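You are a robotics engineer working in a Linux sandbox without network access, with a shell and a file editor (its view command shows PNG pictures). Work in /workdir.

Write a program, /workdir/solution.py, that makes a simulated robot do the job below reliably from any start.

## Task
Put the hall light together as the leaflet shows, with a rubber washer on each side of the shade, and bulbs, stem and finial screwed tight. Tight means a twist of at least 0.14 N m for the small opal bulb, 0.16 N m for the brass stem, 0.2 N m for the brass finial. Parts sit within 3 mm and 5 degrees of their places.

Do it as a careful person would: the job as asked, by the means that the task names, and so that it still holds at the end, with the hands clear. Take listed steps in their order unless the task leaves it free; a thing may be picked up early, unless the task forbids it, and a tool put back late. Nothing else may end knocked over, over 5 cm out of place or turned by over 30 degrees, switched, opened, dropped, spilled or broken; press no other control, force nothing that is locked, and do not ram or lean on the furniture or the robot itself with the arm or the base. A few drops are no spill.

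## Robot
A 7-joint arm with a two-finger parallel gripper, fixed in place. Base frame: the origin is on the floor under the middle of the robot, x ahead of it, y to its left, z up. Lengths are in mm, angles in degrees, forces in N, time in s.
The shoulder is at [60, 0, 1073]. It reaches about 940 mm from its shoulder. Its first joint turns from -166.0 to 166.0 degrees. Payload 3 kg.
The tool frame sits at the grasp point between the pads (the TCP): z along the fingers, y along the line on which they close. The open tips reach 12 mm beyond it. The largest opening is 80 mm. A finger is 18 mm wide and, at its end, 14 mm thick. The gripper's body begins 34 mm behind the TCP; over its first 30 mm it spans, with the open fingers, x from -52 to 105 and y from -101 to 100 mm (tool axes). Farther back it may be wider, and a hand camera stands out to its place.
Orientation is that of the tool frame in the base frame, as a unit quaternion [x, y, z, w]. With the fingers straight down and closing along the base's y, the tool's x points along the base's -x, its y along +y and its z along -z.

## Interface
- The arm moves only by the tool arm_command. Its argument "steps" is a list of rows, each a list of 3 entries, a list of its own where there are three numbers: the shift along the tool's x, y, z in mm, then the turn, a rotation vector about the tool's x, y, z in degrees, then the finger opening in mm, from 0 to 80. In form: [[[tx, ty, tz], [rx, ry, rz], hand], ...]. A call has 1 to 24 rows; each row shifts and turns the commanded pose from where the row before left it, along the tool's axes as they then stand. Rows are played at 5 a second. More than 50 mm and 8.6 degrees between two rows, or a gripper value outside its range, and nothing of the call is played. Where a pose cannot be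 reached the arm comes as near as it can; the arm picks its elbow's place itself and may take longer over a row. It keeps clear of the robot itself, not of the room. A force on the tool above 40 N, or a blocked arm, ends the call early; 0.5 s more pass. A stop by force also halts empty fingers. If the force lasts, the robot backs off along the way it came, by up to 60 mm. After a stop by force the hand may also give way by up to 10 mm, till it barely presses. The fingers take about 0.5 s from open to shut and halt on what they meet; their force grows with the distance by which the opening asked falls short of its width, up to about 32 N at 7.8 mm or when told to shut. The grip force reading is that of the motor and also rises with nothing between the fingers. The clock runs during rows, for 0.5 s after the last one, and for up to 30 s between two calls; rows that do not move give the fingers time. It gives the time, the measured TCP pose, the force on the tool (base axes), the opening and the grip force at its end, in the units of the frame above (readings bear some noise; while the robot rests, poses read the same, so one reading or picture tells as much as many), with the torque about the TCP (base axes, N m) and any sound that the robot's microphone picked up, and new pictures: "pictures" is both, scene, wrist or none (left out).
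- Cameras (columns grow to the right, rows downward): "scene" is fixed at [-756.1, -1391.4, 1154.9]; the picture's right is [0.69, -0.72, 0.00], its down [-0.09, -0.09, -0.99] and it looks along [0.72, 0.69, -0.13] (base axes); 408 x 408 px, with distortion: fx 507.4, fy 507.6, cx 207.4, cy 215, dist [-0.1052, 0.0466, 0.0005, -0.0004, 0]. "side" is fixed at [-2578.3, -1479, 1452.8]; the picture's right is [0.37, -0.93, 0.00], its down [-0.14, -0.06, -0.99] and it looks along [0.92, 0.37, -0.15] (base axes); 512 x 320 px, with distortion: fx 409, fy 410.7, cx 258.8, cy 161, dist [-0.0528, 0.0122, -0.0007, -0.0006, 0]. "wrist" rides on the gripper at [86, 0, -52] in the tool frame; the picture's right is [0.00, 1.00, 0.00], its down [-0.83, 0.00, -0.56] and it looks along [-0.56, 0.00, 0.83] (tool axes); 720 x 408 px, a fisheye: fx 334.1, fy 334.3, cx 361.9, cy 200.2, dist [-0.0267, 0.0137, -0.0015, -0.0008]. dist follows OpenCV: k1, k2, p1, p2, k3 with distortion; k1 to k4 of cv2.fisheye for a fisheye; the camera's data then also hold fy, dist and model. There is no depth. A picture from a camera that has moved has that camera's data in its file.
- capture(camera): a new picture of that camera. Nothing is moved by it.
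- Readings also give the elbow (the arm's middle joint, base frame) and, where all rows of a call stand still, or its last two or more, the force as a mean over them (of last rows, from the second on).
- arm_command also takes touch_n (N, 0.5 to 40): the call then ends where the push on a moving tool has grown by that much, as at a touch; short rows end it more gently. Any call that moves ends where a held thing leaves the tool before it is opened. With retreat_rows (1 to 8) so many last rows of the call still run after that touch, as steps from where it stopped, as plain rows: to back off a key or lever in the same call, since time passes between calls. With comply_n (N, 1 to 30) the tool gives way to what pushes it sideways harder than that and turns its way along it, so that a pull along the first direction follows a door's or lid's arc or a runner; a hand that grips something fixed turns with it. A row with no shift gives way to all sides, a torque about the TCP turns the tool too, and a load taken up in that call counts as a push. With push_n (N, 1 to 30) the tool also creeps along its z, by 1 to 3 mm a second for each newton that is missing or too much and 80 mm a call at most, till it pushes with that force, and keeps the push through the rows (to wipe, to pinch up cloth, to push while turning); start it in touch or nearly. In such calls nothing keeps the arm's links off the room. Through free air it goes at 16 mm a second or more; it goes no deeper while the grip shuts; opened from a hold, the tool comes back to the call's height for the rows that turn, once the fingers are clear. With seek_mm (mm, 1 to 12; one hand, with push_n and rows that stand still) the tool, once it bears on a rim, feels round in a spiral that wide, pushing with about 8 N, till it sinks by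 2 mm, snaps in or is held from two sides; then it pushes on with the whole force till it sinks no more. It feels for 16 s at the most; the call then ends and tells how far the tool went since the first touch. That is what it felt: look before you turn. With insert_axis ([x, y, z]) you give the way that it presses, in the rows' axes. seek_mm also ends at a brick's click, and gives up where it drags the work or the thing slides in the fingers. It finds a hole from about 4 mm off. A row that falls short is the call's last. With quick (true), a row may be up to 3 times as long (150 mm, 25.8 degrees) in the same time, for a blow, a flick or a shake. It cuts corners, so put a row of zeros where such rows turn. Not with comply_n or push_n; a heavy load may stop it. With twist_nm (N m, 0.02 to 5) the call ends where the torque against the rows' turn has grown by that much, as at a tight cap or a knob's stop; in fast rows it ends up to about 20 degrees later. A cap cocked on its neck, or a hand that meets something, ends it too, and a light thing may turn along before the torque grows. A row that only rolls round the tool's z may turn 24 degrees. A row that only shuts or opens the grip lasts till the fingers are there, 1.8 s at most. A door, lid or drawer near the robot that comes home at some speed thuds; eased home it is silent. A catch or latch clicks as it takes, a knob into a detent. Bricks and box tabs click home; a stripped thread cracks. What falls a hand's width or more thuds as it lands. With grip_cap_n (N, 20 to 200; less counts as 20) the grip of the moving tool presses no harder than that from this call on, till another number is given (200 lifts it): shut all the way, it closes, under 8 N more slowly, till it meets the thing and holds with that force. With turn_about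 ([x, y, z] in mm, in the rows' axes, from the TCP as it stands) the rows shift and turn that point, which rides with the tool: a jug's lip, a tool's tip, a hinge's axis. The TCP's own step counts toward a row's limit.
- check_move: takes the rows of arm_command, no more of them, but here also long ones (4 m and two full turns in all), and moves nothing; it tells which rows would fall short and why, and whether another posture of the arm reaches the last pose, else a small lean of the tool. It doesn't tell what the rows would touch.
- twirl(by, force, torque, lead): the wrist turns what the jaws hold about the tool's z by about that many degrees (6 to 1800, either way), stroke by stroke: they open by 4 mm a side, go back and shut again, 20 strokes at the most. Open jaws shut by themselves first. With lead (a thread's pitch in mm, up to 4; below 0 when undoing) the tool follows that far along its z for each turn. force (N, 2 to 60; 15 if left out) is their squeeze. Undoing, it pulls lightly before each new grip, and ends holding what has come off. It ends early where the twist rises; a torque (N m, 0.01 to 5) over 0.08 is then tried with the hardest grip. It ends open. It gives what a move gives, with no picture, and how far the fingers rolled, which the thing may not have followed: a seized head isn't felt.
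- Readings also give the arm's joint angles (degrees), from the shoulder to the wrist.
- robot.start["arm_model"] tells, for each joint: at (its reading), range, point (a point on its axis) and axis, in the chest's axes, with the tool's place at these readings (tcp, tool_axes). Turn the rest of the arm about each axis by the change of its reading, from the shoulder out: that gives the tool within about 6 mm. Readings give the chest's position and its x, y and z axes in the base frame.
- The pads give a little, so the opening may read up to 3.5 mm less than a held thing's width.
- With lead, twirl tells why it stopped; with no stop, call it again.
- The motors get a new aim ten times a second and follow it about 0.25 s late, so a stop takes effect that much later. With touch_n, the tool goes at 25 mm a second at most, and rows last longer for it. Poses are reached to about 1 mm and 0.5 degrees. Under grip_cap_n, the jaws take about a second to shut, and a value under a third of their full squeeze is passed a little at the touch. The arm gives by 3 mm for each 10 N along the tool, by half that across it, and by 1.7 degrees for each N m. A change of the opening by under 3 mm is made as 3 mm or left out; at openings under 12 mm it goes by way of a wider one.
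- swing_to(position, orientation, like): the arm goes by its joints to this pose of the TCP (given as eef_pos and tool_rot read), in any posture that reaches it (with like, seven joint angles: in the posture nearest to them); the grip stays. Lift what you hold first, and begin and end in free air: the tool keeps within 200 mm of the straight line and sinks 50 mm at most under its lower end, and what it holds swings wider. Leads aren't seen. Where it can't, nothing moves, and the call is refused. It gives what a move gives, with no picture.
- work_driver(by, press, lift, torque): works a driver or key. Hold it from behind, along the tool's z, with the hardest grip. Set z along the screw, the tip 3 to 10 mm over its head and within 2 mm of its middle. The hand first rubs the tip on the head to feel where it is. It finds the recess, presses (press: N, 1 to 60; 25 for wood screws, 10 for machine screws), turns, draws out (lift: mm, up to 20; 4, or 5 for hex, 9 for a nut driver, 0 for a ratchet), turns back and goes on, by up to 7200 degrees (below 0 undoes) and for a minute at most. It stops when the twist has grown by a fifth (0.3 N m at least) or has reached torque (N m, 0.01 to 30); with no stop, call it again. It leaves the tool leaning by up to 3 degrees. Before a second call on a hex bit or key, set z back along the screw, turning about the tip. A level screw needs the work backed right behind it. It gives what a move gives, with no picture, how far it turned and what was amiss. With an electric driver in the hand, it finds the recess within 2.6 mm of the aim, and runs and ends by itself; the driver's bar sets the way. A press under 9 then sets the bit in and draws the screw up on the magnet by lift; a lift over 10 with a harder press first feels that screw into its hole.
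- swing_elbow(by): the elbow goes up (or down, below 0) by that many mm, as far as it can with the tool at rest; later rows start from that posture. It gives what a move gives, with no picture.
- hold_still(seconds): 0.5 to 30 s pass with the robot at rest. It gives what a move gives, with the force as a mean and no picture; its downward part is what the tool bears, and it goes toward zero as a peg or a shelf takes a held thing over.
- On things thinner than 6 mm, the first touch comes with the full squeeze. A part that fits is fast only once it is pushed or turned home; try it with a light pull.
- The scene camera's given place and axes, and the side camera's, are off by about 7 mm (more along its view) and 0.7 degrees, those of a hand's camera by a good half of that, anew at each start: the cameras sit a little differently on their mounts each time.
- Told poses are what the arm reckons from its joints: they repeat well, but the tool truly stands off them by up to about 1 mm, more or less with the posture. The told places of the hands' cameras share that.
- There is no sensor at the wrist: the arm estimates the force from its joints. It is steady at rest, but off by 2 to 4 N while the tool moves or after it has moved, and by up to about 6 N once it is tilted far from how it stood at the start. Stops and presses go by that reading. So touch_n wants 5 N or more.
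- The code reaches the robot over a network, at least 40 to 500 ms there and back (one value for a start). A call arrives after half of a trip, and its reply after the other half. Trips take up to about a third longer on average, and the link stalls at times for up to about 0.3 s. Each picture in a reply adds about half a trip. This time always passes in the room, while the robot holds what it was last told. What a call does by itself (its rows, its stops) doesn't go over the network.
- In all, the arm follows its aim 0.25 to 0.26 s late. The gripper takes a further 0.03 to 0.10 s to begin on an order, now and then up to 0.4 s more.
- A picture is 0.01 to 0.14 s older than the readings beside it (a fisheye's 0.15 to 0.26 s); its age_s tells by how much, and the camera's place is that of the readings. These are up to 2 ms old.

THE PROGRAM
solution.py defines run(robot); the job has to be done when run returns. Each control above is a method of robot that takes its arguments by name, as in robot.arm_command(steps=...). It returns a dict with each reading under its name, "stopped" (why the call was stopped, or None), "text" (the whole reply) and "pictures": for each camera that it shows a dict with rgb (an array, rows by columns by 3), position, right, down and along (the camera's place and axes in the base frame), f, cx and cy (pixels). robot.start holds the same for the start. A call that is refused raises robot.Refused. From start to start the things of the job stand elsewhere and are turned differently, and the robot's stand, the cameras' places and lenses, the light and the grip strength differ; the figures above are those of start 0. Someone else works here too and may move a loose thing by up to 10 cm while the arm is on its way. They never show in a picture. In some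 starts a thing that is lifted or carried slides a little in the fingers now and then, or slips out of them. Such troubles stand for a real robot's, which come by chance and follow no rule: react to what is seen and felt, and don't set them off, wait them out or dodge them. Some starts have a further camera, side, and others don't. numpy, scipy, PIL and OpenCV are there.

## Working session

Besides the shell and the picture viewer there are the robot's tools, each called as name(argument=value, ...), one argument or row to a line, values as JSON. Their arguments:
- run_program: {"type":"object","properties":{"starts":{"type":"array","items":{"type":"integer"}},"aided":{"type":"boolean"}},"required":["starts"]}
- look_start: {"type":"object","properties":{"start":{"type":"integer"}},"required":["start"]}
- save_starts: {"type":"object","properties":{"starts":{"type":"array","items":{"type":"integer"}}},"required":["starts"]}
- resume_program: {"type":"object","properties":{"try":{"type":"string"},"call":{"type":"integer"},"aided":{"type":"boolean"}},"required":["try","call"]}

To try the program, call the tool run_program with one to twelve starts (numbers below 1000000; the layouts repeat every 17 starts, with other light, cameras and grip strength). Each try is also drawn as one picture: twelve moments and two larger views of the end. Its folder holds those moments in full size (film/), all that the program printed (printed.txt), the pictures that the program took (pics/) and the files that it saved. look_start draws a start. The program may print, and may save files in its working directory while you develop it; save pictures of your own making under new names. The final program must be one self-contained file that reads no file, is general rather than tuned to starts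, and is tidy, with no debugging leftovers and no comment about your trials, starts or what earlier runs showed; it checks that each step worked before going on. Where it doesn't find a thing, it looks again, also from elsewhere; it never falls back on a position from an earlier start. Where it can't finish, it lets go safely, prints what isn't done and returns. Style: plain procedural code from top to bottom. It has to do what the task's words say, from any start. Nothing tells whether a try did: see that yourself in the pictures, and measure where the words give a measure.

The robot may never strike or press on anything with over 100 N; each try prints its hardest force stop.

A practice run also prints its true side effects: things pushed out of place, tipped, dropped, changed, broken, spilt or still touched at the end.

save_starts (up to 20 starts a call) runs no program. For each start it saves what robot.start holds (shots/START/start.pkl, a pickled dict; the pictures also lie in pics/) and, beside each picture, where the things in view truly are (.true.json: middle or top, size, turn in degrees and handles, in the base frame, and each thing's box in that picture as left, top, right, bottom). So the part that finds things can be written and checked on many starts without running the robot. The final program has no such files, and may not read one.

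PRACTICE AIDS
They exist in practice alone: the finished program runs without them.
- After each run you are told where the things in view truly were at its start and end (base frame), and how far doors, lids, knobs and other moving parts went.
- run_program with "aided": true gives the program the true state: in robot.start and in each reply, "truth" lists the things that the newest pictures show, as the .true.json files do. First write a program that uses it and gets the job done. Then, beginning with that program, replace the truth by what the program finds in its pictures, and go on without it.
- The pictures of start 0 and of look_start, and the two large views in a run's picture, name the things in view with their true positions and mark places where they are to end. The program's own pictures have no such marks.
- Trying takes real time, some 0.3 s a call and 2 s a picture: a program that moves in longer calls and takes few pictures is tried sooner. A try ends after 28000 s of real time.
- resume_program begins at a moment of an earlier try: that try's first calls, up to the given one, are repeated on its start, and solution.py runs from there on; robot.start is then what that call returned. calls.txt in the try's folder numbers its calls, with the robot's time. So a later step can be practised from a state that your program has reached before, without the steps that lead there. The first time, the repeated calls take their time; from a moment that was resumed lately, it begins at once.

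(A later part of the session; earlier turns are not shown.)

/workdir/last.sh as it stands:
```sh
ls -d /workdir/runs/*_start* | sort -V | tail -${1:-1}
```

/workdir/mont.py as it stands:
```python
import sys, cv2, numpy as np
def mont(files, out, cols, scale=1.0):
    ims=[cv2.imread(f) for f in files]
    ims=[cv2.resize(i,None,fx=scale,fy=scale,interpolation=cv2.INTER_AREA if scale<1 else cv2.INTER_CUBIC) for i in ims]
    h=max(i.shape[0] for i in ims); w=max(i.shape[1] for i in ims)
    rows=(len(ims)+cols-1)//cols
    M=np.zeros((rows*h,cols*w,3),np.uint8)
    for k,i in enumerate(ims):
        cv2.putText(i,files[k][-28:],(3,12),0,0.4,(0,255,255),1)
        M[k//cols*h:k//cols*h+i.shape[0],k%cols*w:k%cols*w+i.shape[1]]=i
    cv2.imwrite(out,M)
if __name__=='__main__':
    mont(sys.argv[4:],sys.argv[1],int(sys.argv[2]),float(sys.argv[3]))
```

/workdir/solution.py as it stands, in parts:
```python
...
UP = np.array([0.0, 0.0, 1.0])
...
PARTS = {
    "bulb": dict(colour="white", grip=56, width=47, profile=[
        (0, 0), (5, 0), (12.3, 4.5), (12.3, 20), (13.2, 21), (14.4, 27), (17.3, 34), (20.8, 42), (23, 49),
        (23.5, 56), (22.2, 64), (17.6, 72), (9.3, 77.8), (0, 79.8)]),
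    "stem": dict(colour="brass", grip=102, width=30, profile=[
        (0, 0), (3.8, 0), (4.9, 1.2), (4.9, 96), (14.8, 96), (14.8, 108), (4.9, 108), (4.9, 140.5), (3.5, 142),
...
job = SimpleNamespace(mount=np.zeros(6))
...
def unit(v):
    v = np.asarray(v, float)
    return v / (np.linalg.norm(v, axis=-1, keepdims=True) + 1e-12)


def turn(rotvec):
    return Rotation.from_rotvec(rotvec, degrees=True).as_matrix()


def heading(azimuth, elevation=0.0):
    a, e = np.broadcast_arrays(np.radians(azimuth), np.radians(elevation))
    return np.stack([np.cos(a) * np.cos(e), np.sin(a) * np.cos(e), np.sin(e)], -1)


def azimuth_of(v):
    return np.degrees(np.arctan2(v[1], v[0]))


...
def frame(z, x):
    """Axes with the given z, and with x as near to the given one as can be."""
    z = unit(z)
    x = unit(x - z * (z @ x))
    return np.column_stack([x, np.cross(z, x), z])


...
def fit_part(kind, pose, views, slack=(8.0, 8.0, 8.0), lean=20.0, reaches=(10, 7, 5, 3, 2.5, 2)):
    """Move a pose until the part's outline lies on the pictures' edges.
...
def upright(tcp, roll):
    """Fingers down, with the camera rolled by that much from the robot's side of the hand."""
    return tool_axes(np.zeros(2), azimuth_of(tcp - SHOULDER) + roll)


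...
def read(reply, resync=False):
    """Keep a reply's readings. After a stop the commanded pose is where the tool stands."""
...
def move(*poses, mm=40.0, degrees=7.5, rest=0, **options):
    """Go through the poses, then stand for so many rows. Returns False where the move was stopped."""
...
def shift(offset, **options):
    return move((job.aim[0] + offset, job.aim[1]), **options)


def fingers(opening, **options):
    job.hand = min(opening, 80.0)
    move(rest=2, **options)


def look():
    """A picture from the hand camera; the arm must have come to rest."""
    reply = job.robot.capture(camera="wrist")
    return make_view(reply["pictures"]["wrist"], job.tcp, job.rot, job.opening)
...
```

```bash
cd /workdir; cat > x.py <<'E'
def begin(robot):
    job.robot=robot; job.hand=80 if robot.start['opening']>78 else round(robot.start['opening']); read(robot.start,True); job.mount=np.array([2.04,2.19,0.93,0.15,0.12,-0.33])
    if robot.start['grasp_force']>10: job.hand=0
def held(kind,local):
    v=look()
    pose,q=fit_part(kind,(job.tcp+job.rot@local[0],job.rot@local[1]),[v],slack=(2,2,2),lean=6)
    loc=((pose[0]-job.tcp)@job.rot,pose[1]@job.rot); print('held',kind,pose,round(q,2),'grip in tool',loc[0]+PARTS[kind]['grip']*loc[1],loc[1]); return loc
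def setting(local,foot,az):
    R=frame(UP,heading(az+180))@frame(local[1],np.array([1.,0,0])).T
    return foot-R@local[0],R
def tilted_pick(kind,pose,tilt,wide):
    foot,ax=pose; g=PARTS[kind]['grip']; G=foot+g*ax
    R=frame(heading(azimuth_of(-ax),tilt-90),-ax*[1,1,0])
    move((G-R[:,2]*50+UP*60,R),rest=2); v0=look(); move((G-R[:,2]*50,R),rest=2); v=look()
    (foot,ax),q=fit_part(kind,pose,[v0,v]); print('fit',foot,ax,q); G=foot+g*ax
    R=frame(heading(azimuth_of(-ax),tilt-90),-ax*[1,1,0])
    if kind=='stem': G=G+UP*2
    fingers(wide); move((G-R[:,2]*40,R),(G,R),mm=15,rest=1); fingers(0)
    local=((foot-job.tcp)@job.rot,ax@job.rot); shift(UP*30,mm=15,rest=2); return held(kind,local)
E
cat > m.py <<'E'
def run(robot):
    begin(robot)
    foot,ax=np.array([382.42,376.78,763.74]),unit([-0.31,-0.92,0.22]); G=foot+56*ax
    R=frame(-UP,ax)
    move((G+UP*60,R),rest=2); fingers(62)
    move((G,R),mm=15,rest=1); fingers(0)
    shift(UP*50,mm=20)
    T=turn(UP*115); G2=np.array([410,100,G[2]])
    move((G2+UP*50,T@R),(G2+UP*8,T@R)); shift(-UP*14,mm=3,touch_n=5); fingers(62); shift(UP*60)
    ax=T@ax
    local=tilted_pick('bulb',(G2-56*ax,ax),37,62)
    shift(UP*60)
    S=np.array([540.3,175.6,786])
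    p,R=setting(local,S+UP*15,115); move((p+UP*10,R),(p,R),rest=2)
    held('bulb',local)
    p,R=setting(local,S+UP*5,115); move((p,R),rest=2); held('bulb',local)
    shift(-UP*35,mm=3,touch_n=6); move(rest=2); held('bulb',local)
    fingers(62); look(); move((job.aim[0]-job.aim[1][:,2]*60,job.aim[1]),rest=2); look()
    p=S+UP*110; move((p,upright(p,45)),rest=2); look()
E
cat src/[1-3]*.py x.py m.py devhook.py > solution.py
```

```text
(no output)
```

run_program(
  starts=[4],
  aided=true,
)

```text
start 4: the program ran to its end; ended at 46 s after 33 calls; force stops 0; side effects: none; picture: runs/009_start4/film.png
truly, at the start (base frame, mm): rubber shade washer middle [510.0, 410.0, 762.0], turned -90.0 degrees; stepped glass shade middle [518.0, -67.0, 811.0], turned -56.0 degrees; rubber shade washer middle [510.0, 480.0, 762.0], turned -90.0 degrees; brass trim disc middle [610.0, 495.0, 765.0], turned -90.0 degrees; small opal bulb middle [370.0, 340.0, 772.0], turned 113.0 degrees; small opal bulb middle [478.0, 578.0, 772.0], turned 87.0 degrees; brass stem middle [441.0, 384.0, 764.0], turned 165.0 degrees; brass finial middle [564.0, 551.0, 768.0], turned -109.0 degrees; hall light pan middle [540.0, 220.0, 769.0], turned -90.0 degrees; hall light board middle [510.0, 220.0, 763.0], turned -90.0 degrees
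truly, at the end (base frame, mm): rubber shade washer middle [510.0, 410.0, 762.0], turned -90.0 degrees; stepped glass shade middle [518.0, -67.0, 811.0], turned -56.0 degrees; rubber shade washer middle [510.0, 480.0, 762.0], turned -90.0 degrees; brass trim disc middle [610.0, 495.0, 765.0], turned -90.0 degrees; small opal bulb middle [520.0, 141.0, 785.0], turned 60.0 degrees; small opal bulb middle [478.0, 578.0, 772.0], turned 87.0 degrees; brass stem middle [441.0, 384.0, 764.0], turned 165.0 degrees; brass finial middle [564.0, 551.0, 768.0], turned -109.0 degrees; hall light pan middle [540.0, 220.0, 769.0], turned -90.0 degrees; hall light board middle [510.0, 220.0, 763.0], turned -90.0 degrees; hall light leaflet middle [828.0, 205.0, 873.0], turned -86.0 degrees
[0.01, -0.06, 0.25] op 62.1 0.0 J [10, 24, 4, 135, 3, 57, 5] 
#17 29s arm_c {'steps': 2} h 0.0 [410.7, 101.1, 776.9] tilt 37 F [0.0, 0.8, 1.5] T [0.01, -0.05, 0.25] op 46.1 24.9 J [10, 24, 4, 135, 3, 57, 5] 
#18 31s arm_c {'steps': 4} h 0.0 [410.1, 101.1, 806.9] tilt 37 F [-0.5, 1.0, -2.3] T [-0.11, 0.12, 0.02] op 46.1 24.6 J [9, 20, 5, 136, 3, 60, 5] 
#19 picture bulb [393, 99, 803] y-132 t77
held bulb (array([355.09,  95.41, 797.71]), array([0.98, 0.11, 0.17])) 0.7 grip in tool [ 0.4   0.61 -0.31] [-0.69 -0.   -0.73]
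#20 32s arm_c {'steps': 2} h 0.0 [410.0, 101.2, 867.2] tilt 37 F [-1.7, 2.8, -2.0] T [-0.26, -0.03, 0.12] op 46.1 25.4 J [9, 11, 5, 137, 4, 68, 5] 
#21 36s arm_c {'steps': 19} h 0.0 [539.5, 177.4, 857.2] tilt 43 F [-0.9, 2.8, 0.0] T [-0.19, -0.01, 0.3] op 46.1 24.7 J [-12, 24, 22, 126, 42, 54, -138] 
#22 picture bulb [539, 179, 840] y-54 t3
held bulb (array([539.77, 177.59, 801.75]), array([ 0.  , -0.02,  1.  ])) 0.44 grip in tool [ 0.24  0.03 -0.97] [-0.68  0.   -0.74]
#23 38s arm_c {'steps': 3} h 0.0 [540.1, 176.8, 847.1] tilt 43 F [-0.5, 3.1, 0.3] T [-0.18, 0.02, 0.17] op 46.1 24.8 J [-11, 25, 20, 125, 42, 54, -139] 
#24 picture bulb [540, 178, 829] y-54 t3
held bulb (array([539.88, 178.03, 791.85]), array([-0.  , -0.03,  1.  ])) 0.45 grip in tool [-0.17  0.72 -0.84] [-0.66  0.01 -0.75]
#25 39s arm_c {'steps': 12, 'touch_n': 6} h 0.0 [540.4, 176.9, 843.2] tilt 43 F [-1.7, 0.8, 1.2] T [0.06, -0.07, 0.04] op 46.1 24.9 J [-11, 26, 20, 125, 42, 53, -139] ["stopped in row 4: the force on the tool changed by as much as was asked; the commanded pose now lies on the row's line, as far along as the tool got"]
#26 40s arm_c {'steps': 2} h 0.0 [540.4, 176.9, 843.2] tilt 43 F [-1.5, 1.2, -0.5] T [0.07, -0.09, 0.03] op 46.1 25.1 J [-11, 26, 20, 125, 42, 53, -139] 
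#27 picture bulb [540, 178, 826] y-54 t3
held bulb (array([539.84, 178.21, 787.63]), array([ 0.01, -0.03,  1.  ])) 0.48 grip in tool [-0.14  0.23 -0.42] [-0.67  0.   -0.75]
#28 41s arm_c {'steps': 2} h 62.0 [540.4, 176.9, 843.2] tilt 43 F [-1.5, 1.1, -0.6] T [0.07, -0.11, 0.02] op 62.1 0.0 J [-11, 26, 20, 125, 42, 53, -139] 
#29 picture bulb [520, 141, 785] y60 t64
#30 43s arm_c {'steps': 4} h 62.0 [556.9, 139.4, 886.7] tilt 43 F [-0.5, 2.9, -1.0] T [-0.08, 0.13, 0.11] op 62.1 0.0 J [-14, 22, 18, 123, 39, 61, -138] 
#31 picture 
#32 46s arm_c {'steps': 11} h 62.0 [540.0, 175.7, 896.3] tilt 0 F [-0.7, -0.8, -0.8] T [0.11, -0.21, 0.01] op 62.1 0.2 J [12, 10, 8, 135, -3, 35, -43] 
#33 picture
```

```bash
cd /workdir; R=$(sh last.sh); echo $R; head -22 $R/printed.txt | cut -c1-220; python3 mont.py v/a.png 3 0.9 $(ls $R/pics/*wrist.png | tail -6)
```

```text
/workdir/runs/009_start4
#1 3s arm_c {'steps': 12} h 80.0 [364.8, 324.8, 835.5] tilt 0 F [0.0, 0.8, -1.5] T [-0.01, -0.03, 0.09] op 80.0 0.0 J [40, 11, 7, 148, -3, 22, -22] 
#2 4s arm_c {'steps': 2} h 62.0 [364.8, 325.0, 835.5] tilt 0 F [-0.2, 0.7, -1.6] T [0.0, -0.04, 0.09] op 62.0 0.0 J [40, 11, 7, 148, -3, 22, -22] 
#3 6s arm_c {'steps': 5} h 62.0 [365.3, 324.9, 775.9] tilt 0 F [0.4, 1.4, -0.5] T [-0.16, 0.03, 0.18] op 62.0 0.0 J [41, 21, 4, 146, -7, 13, -19] 
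#4 7s arm_c {'steps': 2} h 0.0 [365.3, 324.9, 776.0] tilt 0 F [-0.1, 1.5, -0.6] T [-0.1, -0.04, 0.16] op 46.1 24.8 J [41, 21, 4, 146, -7, 13, -19] 
#5 9s arm_c {'steps': 3} h 0.0 [364.9, 324.6, 825.5] tilt 0 F [-0.5, -0.2, -2.8] T [0.03, -0.04, -0.09] op 46.1 24.6 J [39, 12, 7, 148, -4, 20, -21] 
#6 13s arm_c {'steps': 18} h 0.0 [410.0, 99.8, 784.3] tilt 0 F [-1.7, 0.7, -0.7] T [-0.03, -0.24, -0.01] op 46.1 24.9 J [8, 13, 6, 160, -10, 7, -163] 
#7 14s arm_c {'steps': 5, 'touch_n': 5} h 0.0 [410.3, 100.4, 775.8] tilt 0 F [-0.4, 0.5, 0.3] T [-0.04, -0.12, 0.21] op 46.1 25.1 J [9, 15, 4, 160, -11, 6, -162] ["stopped in row 5: the force on the tool changed by as mu
#8 16s arm_c {'steps': 2} h 62.0 [410.3, 100.4, 775.7] tilt 0 F [-0.5, 0.3, 0.2] T [-0.02, -0.09, 0.21] op 62.1 0.1 J [9, 15, 4, 160, -11, 6, -162] 
#9 17s arm_c {'steps': 2} h 62.0 [409.3, 100.8, 835.7] tilt 0 F [0.5, 0.5, -2.6] T [-0.07, -0.01, -0.06] op 62.1 0.0 J [2, 1, 14, 163, 0, 16, -170] 
#10 22s arm_c {'steps': 24} h 62.0 [438.7, 103.0, 875.4] tilt 35 F [-1.2, -0.3, -0.8] T [0.0, 0.06, -0.04] op 62.1 0.2 J [9, 13, 5, 132, 3, 70, -2] 
#11 23s arm_c {'steps': 3} h 62.0 [439.7, 103.9, 876.3] tilt 37 F [-0.4, -0.4, -0.8] T [0.02, 0.16, 0.02] op 62.1 0.1 J [9, 14, 4, 131, 3, 72, 5] 
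#12 picture washer [510, 410, 762] y-90 t0; shade [518, -67, 811] y-56 t0; washer [510, 480, 762] y-90 t0; disc [610, 495, 765] y-90 t0; bulb [394, 99, 772] y-132 t77; bulb [478, 578, 772] y87 t77; stem [441, 384, 764] y
#13 25s arm_c {'steps': 4} h 62.0 [439.6, 103.8, 815.8] tilt 37 F [-1.7, 0.3, 0.4] T [-0.1, -0.17, 0.13] op 62.1 0.0 J [9, 22, 4, 130, 3, 64, 5] 
#14 picture 
fit [356.05  94.97 765.64] [0.97 0.11 0.2 ] 0.9302042423875505
#15 26s arm_c {'steps': 2} h 62.0 [439.7, 103.7, 816.0] tilt 37 F [-1.8, 0.2, 0.4] T [-0.09, -0.18, 0.12] op 62.1 0.1 J [9, 22, 4, 130, 3, 64, 5] 
#16 28s arm_c {'steps': 5} h 62.0 [410.7, 101.2, 777.0] tilt 37 F [0.0, 0.8, 1.7] T [0.01, -0.06, 0.25] op 62.1 0.0 J [10, 24, 4, 135, 3, 57, 5] 
#17 29s arm_c {'steps': 2} h 0.0 [410.7, 101.1, 776.9] tilt 37 F [0.0, 0.8, 1.5] T [0.01, -0.05, 0.25] op 46.1 24.9 J [10, 24, 4, 135, 3, 57, 5] 
#18 31s arm_c {'steps': 4} h 0.0 [410.1, 101.1, 806.9] tilt 37 F [-0.5, 1.0, -2.3] T [-0.11, 0.12, 0.02] op 46.1 24.6 J [9, 20, 5, 136, 3, 60, 5] 
#19 picture bulb [393, 99, 803] y-132 t77
held bulb (array([355.09,  95.41, 797.71]), array([0.98, 0.11, 0.17])) 0.7 grip in tool [ 0.4   0.61 -0.31] [-0.69 -0.   -0.73]
#20 32s arm_c {'steps': 2} h 0.0 [410.0, 101.2, 867.2] tilt 37 F [-1.7, 2.8, -2.0] T [-0.26, -0.03, 0.12] op 46.1 25.4 J [9, 11, 5, 137, 4, 68, 5] 
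```

View /workdir/v/a.png

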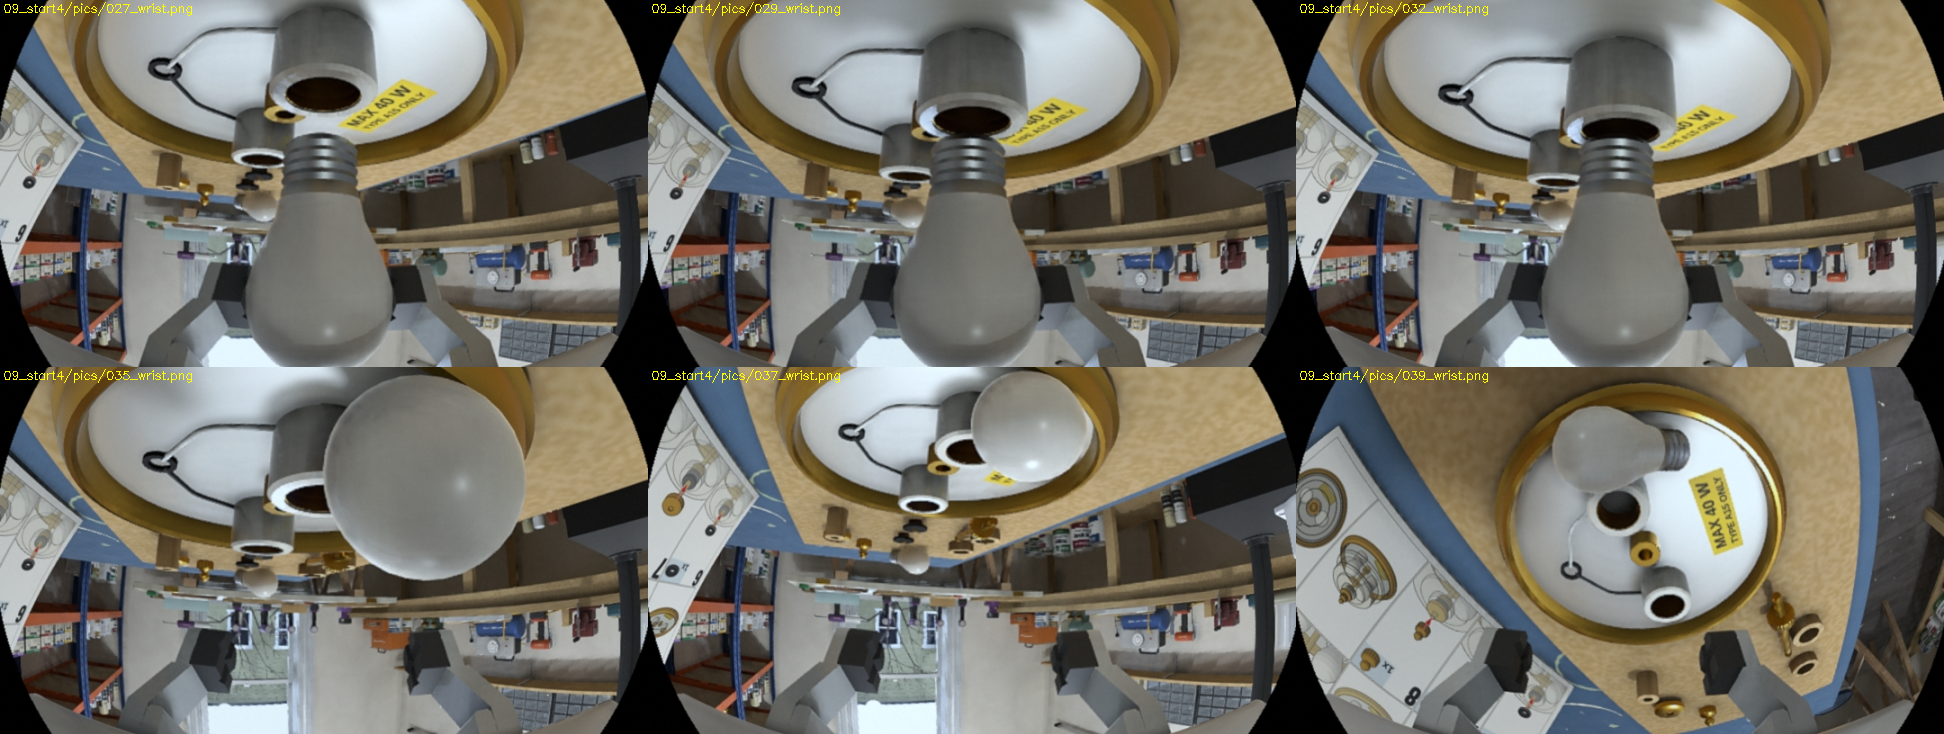

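```bash
cd /workdir && ls && cat src/10_base.py src/20_vision.py
```

```text
cal4.npy
dev.py
devhook.py
fit0.py
fit1.py
geo.py
kin.py
last.sh
lib0.py
m.py
mont.py
pics
runs
shots
solution.py
src
start0
t1.py
t2.py
t3.py
t4.py
truth.py
v
x.py
"""Assemble the hall light: bulbs, stem, washer, shade, washer, trim disc, finial.

All parts are bodies of revolution. A pose is a pair (foot, axis): the middle of the end that
finally points down, and the unit vector from there along the part. Lengths are in mm.
"""
from types import SimpleNamespace

import cv2
import numpy as np
from scipy.optimize import least_squares
from scipy.spatial.transform import Rotation

UP = np.array([0.0, 0.0, 1.0])

# Outlines as (radius, height) from the foot, the colour class, and the height at which to grip.
PARTS = {
    "bulb": dict(colour="white", grip=56, width=47, profile=[
        (0, 0), (5, 0), (12.3, 4.5), (12.3, 20), (13.2, 21), (14.4, 27), (17.3, 34), (20.8, 42), (23, 49),
        (23.5, 56), (22.2, 64), (17.6, 72), (9.3, 77.8), (0, 79.8)]),
    "stem": dict(colour="brass", grip=102, width=30, profile=[
        (0, 0), (3.8, 0), (4.9, 1.2), (4.9, 96), (14.8, 96), (14.8, 108), (4.9, 108), (4.9, 140.5), (3.5, 142),
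        (0, 142)]),
    "washer": dict(colour="black", grip=2, width=32, profile=[(0, 0), (15.9, 0), (15.9, 4), (0, 4)]),
    "shade": dict(colour="white", grip=110, width=52, profile=[
        (0, 0), (94.7, 0), (94.7, 48), (80, 54), (80, 90), (54, 95), (54, 103), (26, 106), (26, 118), (0, 118)]),
    "disc": dict(colour="brass", grip=3.5, width=44, profile=[
        (0, 0), (21.8, 0), (21.8, 7), (15, 9.7), (6, 11), (0, 11)]),
    "finial": dict(colour="brass", grip=6, width=27, profile=[
        (0, 0), (13.3, 0), (13.3, 12), (9, 15.5), (5, 18), (5, 21), (7.3, 25), (4.8, 29.5), (0, 32)]),
}

# The hand camera in the tool frame; the columns are its right, down and viewing directions.
CAMERA_AT = np.array([86.5, 0.0, -52.0])
CAMERA_AXES = np.array([[0, -0.8268, -0.5625], [1, 0, 0], [0, -0.5625, 0.8268]])

job = SimpleNamespace(mount=np.zeros(6))


# ---------------------------------------------------------------- geometry

def unit(v):
    v = np.asarray(v, float)
    return v / (np.linalg.norm(v, axis=-1, keepdims=True) + 1e-12)


def turn(rotvec):
    return Rotation.from_rotvec(rotvec, degrees=True).as_matrix()


def heading(azimuth, elevation=0.0):
    a, e = np.broadcast_arrays(np.radians(azimuth), np.radians(elevation))
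    return np.stack([np.cos(a) * np.cos(e), np.sin(a) * np.cos(e), np.sin(e)], -1)


def azimuth_of(v):
    return np.degrees(np.arctan2(v[1], v[0]))


def angle_between(a, b):
    return np.degrees(np.arccos(np.clip(np.sum(unit(a) * unit(b), -1), -1, 1)))


def frame(z, x):
    """Axes with the given z, and with x as near to the given one as can be."""
    z = unit(z)
    x = unit(x - z * (z @ x))
    return np.column_stack([x, np.cross(z, x), z])


def frame_about(axis):
    return frame(axis, np.eye(3)[np.argmin(np.abs(axis))])


def radius_at(kind, height):
    r, h = np.array(PARTS[kind]["profile"], float).T
    return np.interp(height, h + 1e-4 * np.arange(len(h)), r, left=-1, right=-1)


# ---------------------------------------------------------------- pictures

def aim_view(view, mount):
    """Put the camera where it really is: its told place plus the error of its mount."""
    view["eye"] = view["told_eye"] + view["told_axes"] @ mount[:3]
    view["axes"] = view["told_axes"] @ turn(mount[3:])


def project(view, points):
    q = (points - view["eye"]) @ view["axes"]
    r = np.hypot(q[..., 0], q[..., 1]) + 1e-9
    t = np.minimum(np.arctan2(r, q[..., 2]), 1.45)
    k = view["dist"]
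    scale = t * (1 + t ** 2 * (k[0] + t ** 2 * (k[1] + t ** 2 * (k[2] + t ** 2 * k[3])))) / r
    return np.stack([view["cx"] + view["f"] * scale * q[..., 0], view["cy"] + view["fy"] * scale * q[..., 1]], -1)


def sample(image, pixels):
    flat = pixels.reshape(-1, 2).astype(np.float32)
    padded = np.concatenate([flat, np.zeros((-len(flat) % 512, 2), np.float32)]).reshape(-1, 512, 2)
    values = cv2.remap(image, padded, None, cv2.INTER_LINEAR).reshape((-1,) + image.shape[2:])
    return values[:len(flat)].reshape(pixels.shape[:-1] + image.shape[2:])


def box_corners(x, y, z):
    return np.array([(a, b, c) for a in x for b in y for c in z], float)


def clear_mask(view, opening):
    """1 where the picture shows the room rather than the hand or the lens's dark rim."""
    mask = np.zeros(view["rgb"].shape[:2], np.uint8)
    cv2.circle(mask, (int(view["cx"]), int(view["cy"])), int(1.05 * view["f"]), 1, -1)
    mask[:2] = mask[-2:] = 0
    for side in (-1, 1):
        def box(x, y, z):
            return box_corners(x, side * (opening / 2 + np.array(y)), z)
        pad = box((-10, 10), (-1, 15), (-10, 13))
        link = np.vstack([box((-10, 10), (2, 15), (-8,)), box((-12, 12), (8, 31), (-25, -40))])
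        body = box_corners((-20, 25), (side * 20, side * 100), (-33, -40))
        for solid in (pad, link, body):
            pixels = project(view, view["tcp"] + solid @ view["rot"].T)
            cv2.fillConvexPoly(mask, cv2.convexHull(pixels.astype(np.int32)), 0)
    return mask.astype(np.float32)


def make_view(picture, tcp, rot, opening):
    view = {key: picture[key] for key in ("f", "fy", "cx", "cy", "dist")}
    axes = np.column_stack([picture[key] for key in ("right", "down", "along")])
    view.update(told_eye=np.array(picture["position"], float), told_axes=Rotation.from_matrix(axes).as_matrix(),
                tcp=tcp, rot=rot, rgb=cv2.GaussianBlur(picture["rgb"].astype(np.float32), (0, 0), 0.6))
    aim_view(view, job.mount)
    view["clear"] = clear_mask(view, opening)
    classify(view)
    return view


def ramp(x, zero, one):
    return np.clip((x - zero) / (one - zero), 0, 1).astype(np.float32)


def classify(view):
    """Sort pixels by warmth (yellow over blue), which shadows hardly change."""
    red, green, blue = np.moveaxis(view["rgb"] + 4, 2, 0)
    warmth = np.log((red + green) / 2 / blue)
    light = (red + green + blue) / 3
    clear = view["clear"] > 0
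    woody = clear & (warmth > 0.22) & (warmth < 0.65) & (light > 70)
    bluish = clear & (warmth > -0.55) & (warmth < -0.15) & (light > 60)
    wood = np.median(warmth[woody]) if woody.sum() > 3000 else 0.4
    bench = np.median(warmth[bluish]) if bluish.sum() > 3000 else wood - 0.68
    level = np.median(light[woody]) if woody.sum() > 3000 else 160
    grey = wood - 0.5 * (wood - bench)
    neutral = ramp(warmth, wood - 0.08, grey + 0.08) * ramp(warmth, bench + 0.08, grey - 0.14)
    view["white"] = neutral * ramp(light, 0.3 * level, 0.5 * level)
    view["black"] = ramp(warmth, wood - 0.08, grey + 0.05) * ramp(light, 0.6 * level, 0.45 * level)
    view["brass"] = ramp(warmth, wood + 0.15, wood + 0.45)
    view["wood"] = ramp(np.abs(warmth - wood), 0.22, 0.12)
    view["bench"] = ramp(np.abs(warmth - bench), 0.2, 0.1)
    view["dark"] = (1.5 * np.log(255 / light)).astype(np.float32)


# ---------------------------------------------------------------- fitting outlines to pictures

def outline(kind, pose, view):
    """Points on a part's outline as the view sees it, with their outward normals."""
    foot, axis = pose
    profile = np.array(PARTS[kind]["profile"], float)
    axes = frame(axis, view["eye"] - foot + 1e-6)
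    eye = (view["eye"] - foot) @ axes
    gap = max(0.6, 2.5 * np.linalg.norm(eye) / view["f"])
    sides = np.diff(profile, axis=0)
    facing = unit(sides[:, ::-1] * [1, -1])
    points, normals = [], []

    def around(radial, axial, phi):
        return np.column_stack(np.broadcast_arrays(radial * np.cos(phi), radial * np.sin(phi), axial))

    for i, ((r, h), (nr, nh)) in enumerate(zip(profile, facing)):
        lean = nr * r + nh * (h - eye[2])
        if abs(lean) < abs(nr) * eye[0]:
            count = max(1, int(np.linalg.norm(sides[i]) / gap))
            along = profile[i] + np.outer((np.arange(count) + 0.5) / count, sides[i])
            for phi in np.arccos(lean / (nr * eye[0])) * np.array([[1.0], [-1.0]]):
                points.append(around(along[:, 0], along[:, 1], phi))
                normals.append(np.repeat(around(nr, nh, phi), count, 0))
        if i:
            phi = np.arange(0, 2 * np.pi, gap / r)
            ring, one, two = around(r, h, phi), around(*facing[i - 1], phi), around(nr, nh, phi)
            a, b = np.sum(one * (ring - eye), 1), np.sum(two * (ring - eye), 1)
            points.append(ring[a * b < 0])
            normals.append(unit(np.abs(b)[:, None] * one + np.abs(a)[:, None] * two)[a * b < 0])
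    points, normals = np.vstack(points), np.vstack(normals)
    reach = np.linspace(-1, 1, 90)[:, None, None] * min(profile[-1, 1] + 2 * profile[:, 0].max(), 130)
    rays = points + 0.4 * normals + reach * unit(points - eye)
    outer = ~(np.hypot(rays[..., 0], rays[..., 1]) < radius_at(kind, rays[..., 2])).any(0)
    return foot + points[outer] @ axes.T, normals[outer] @ axes.T


def rim(centre, radius, view, axis=UP):
    """Points on a circle, with the normals that point outward in the picture."""
    axes = frame_about(axis)
    radial = heading(np.arange(0, 360, 7.5)) @ axes.T
    points = centre + radius * radial
    normals = unit(np.cross(np.cross(axis, radial), points - view["eye"]))
    return points, normals * np.sign(np.sum(normals * radial, 1))[:, None]


def find_edges(view, points, normals, colour, reach):
    """Search along the normals for where the colour ends: (spots, weights, in view, mm per pixel)."""
    size = np.linalg.norm(points - view["eye"], axis=1) / view["f"]
    steps = np.arange(-reach - 2, reach + 2.1, 0.5)
    pixels = project(view, points[:, None] + normals[:, None] * (size[:, None] * steps)[..., None])
    share, rgb, clear = (sample(view[key], pixels) for key in (colour, "rgb", "clear"))
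    drop = np.clip(share[:, :-8] - share[:, 8:], 0, 1) * (clear[:, :-8] * clear[:, 8:] > 0.9)
    slope = np.linalg.norm(rgb[:, 3:-5] - rgb[:, 5:-3], axis=2)
    steps = steps[4:-4]
    score = drop * slope * np.exp(-0.5 * (steps / reach) ** 2)
    rows, best = np.arange(len(points)), np.clip(score.argmax(1), 1, len(steps) - 2)
    a, b, c = (score[rows, best + k] for k in (-1, 0, 1))
    shift = steps[best] + 0.25 * np.clip((c - a) / np.maximum(2 * b - a - c, 1e-6), -1, 1)
    weights = ramp(drop[rows, best], 0.1, 0.5) * (b >= np.maximum(a, c))
    return points + normals * (size * shift)[:, None], weights, clear[:, clear.shape[1] // 2] > 0.9, size


def fit_part(kind, pose, views, slack=(8.0, 8.0, 8.0), lean=20.0, reaches=(10, 7, 5, 3, 2.5, 2)):
    """Move a pose until the part's outline lies on the pictures' edges.

    slack (mm, along the base axes) and lean (degrees) say how far the given pose may be off.
    Returns the pose and the share of the outline in view that found an edge.
    """
    part = PARTS[kind]
    middle0, axis0 = pose[0] + part["grip"] * pose[1], pose[1]
    middle, axis, quality = middle0, axis0, 0.0
    for reach in reaches:
        across = frame_about(axis)[:, :2]
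        rows, misses, weights, seen = [], [], [], 0
        for view in views:
            points, normals = outline(kind, (middle - part["grip"] * axis, axis), view)
            spots, weight, visible, size = find_edges(view, points, normals, part["colour"], reach)
            lever = np.radians(np.cross(points - middle, normals) @ across)
            rows.append(np.column_stack([normals / size[:, None], lever / size[:, None], np.ones(len(size))]))
            misses.append(np.sum((spots - points) * normals, 1) / size)
            weights.append(weight * visible)
            seen += visible.sum()
        rows, misses, weights = np.vstack(rows), np.concatenate(misses), np.concatenate(weights)
        if seen < 20:
            return pose, 0.0
        stiffness = 3.0 / np.array([*slack, lean, lean, 0.15]) ** 2
        back = np.concatenate([middle0 - middle, np.degrees(np.cross(axis, axis0) @ across), [0]])
        step = np.zeros(6)
        for _ in range(6):
            trust = weights / (1 + ((misses - rows @ step) / (0.35 * reach)) ** 2) ** 2
            step = np.linalg.solve((rows.T * trust) @ rows + np.diag(stiffness),
                                   (rows.T * trust) @ misses + stiffness * back)
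        middle, axis = middle + step[:3], turn(across @ step[3:5]) @ axis
        quality = np.sum(weights * (np.abs(misses - rows @ step) < 1.3)) / seen
    return (middle - part["grip"] * axis, axis), quality
```

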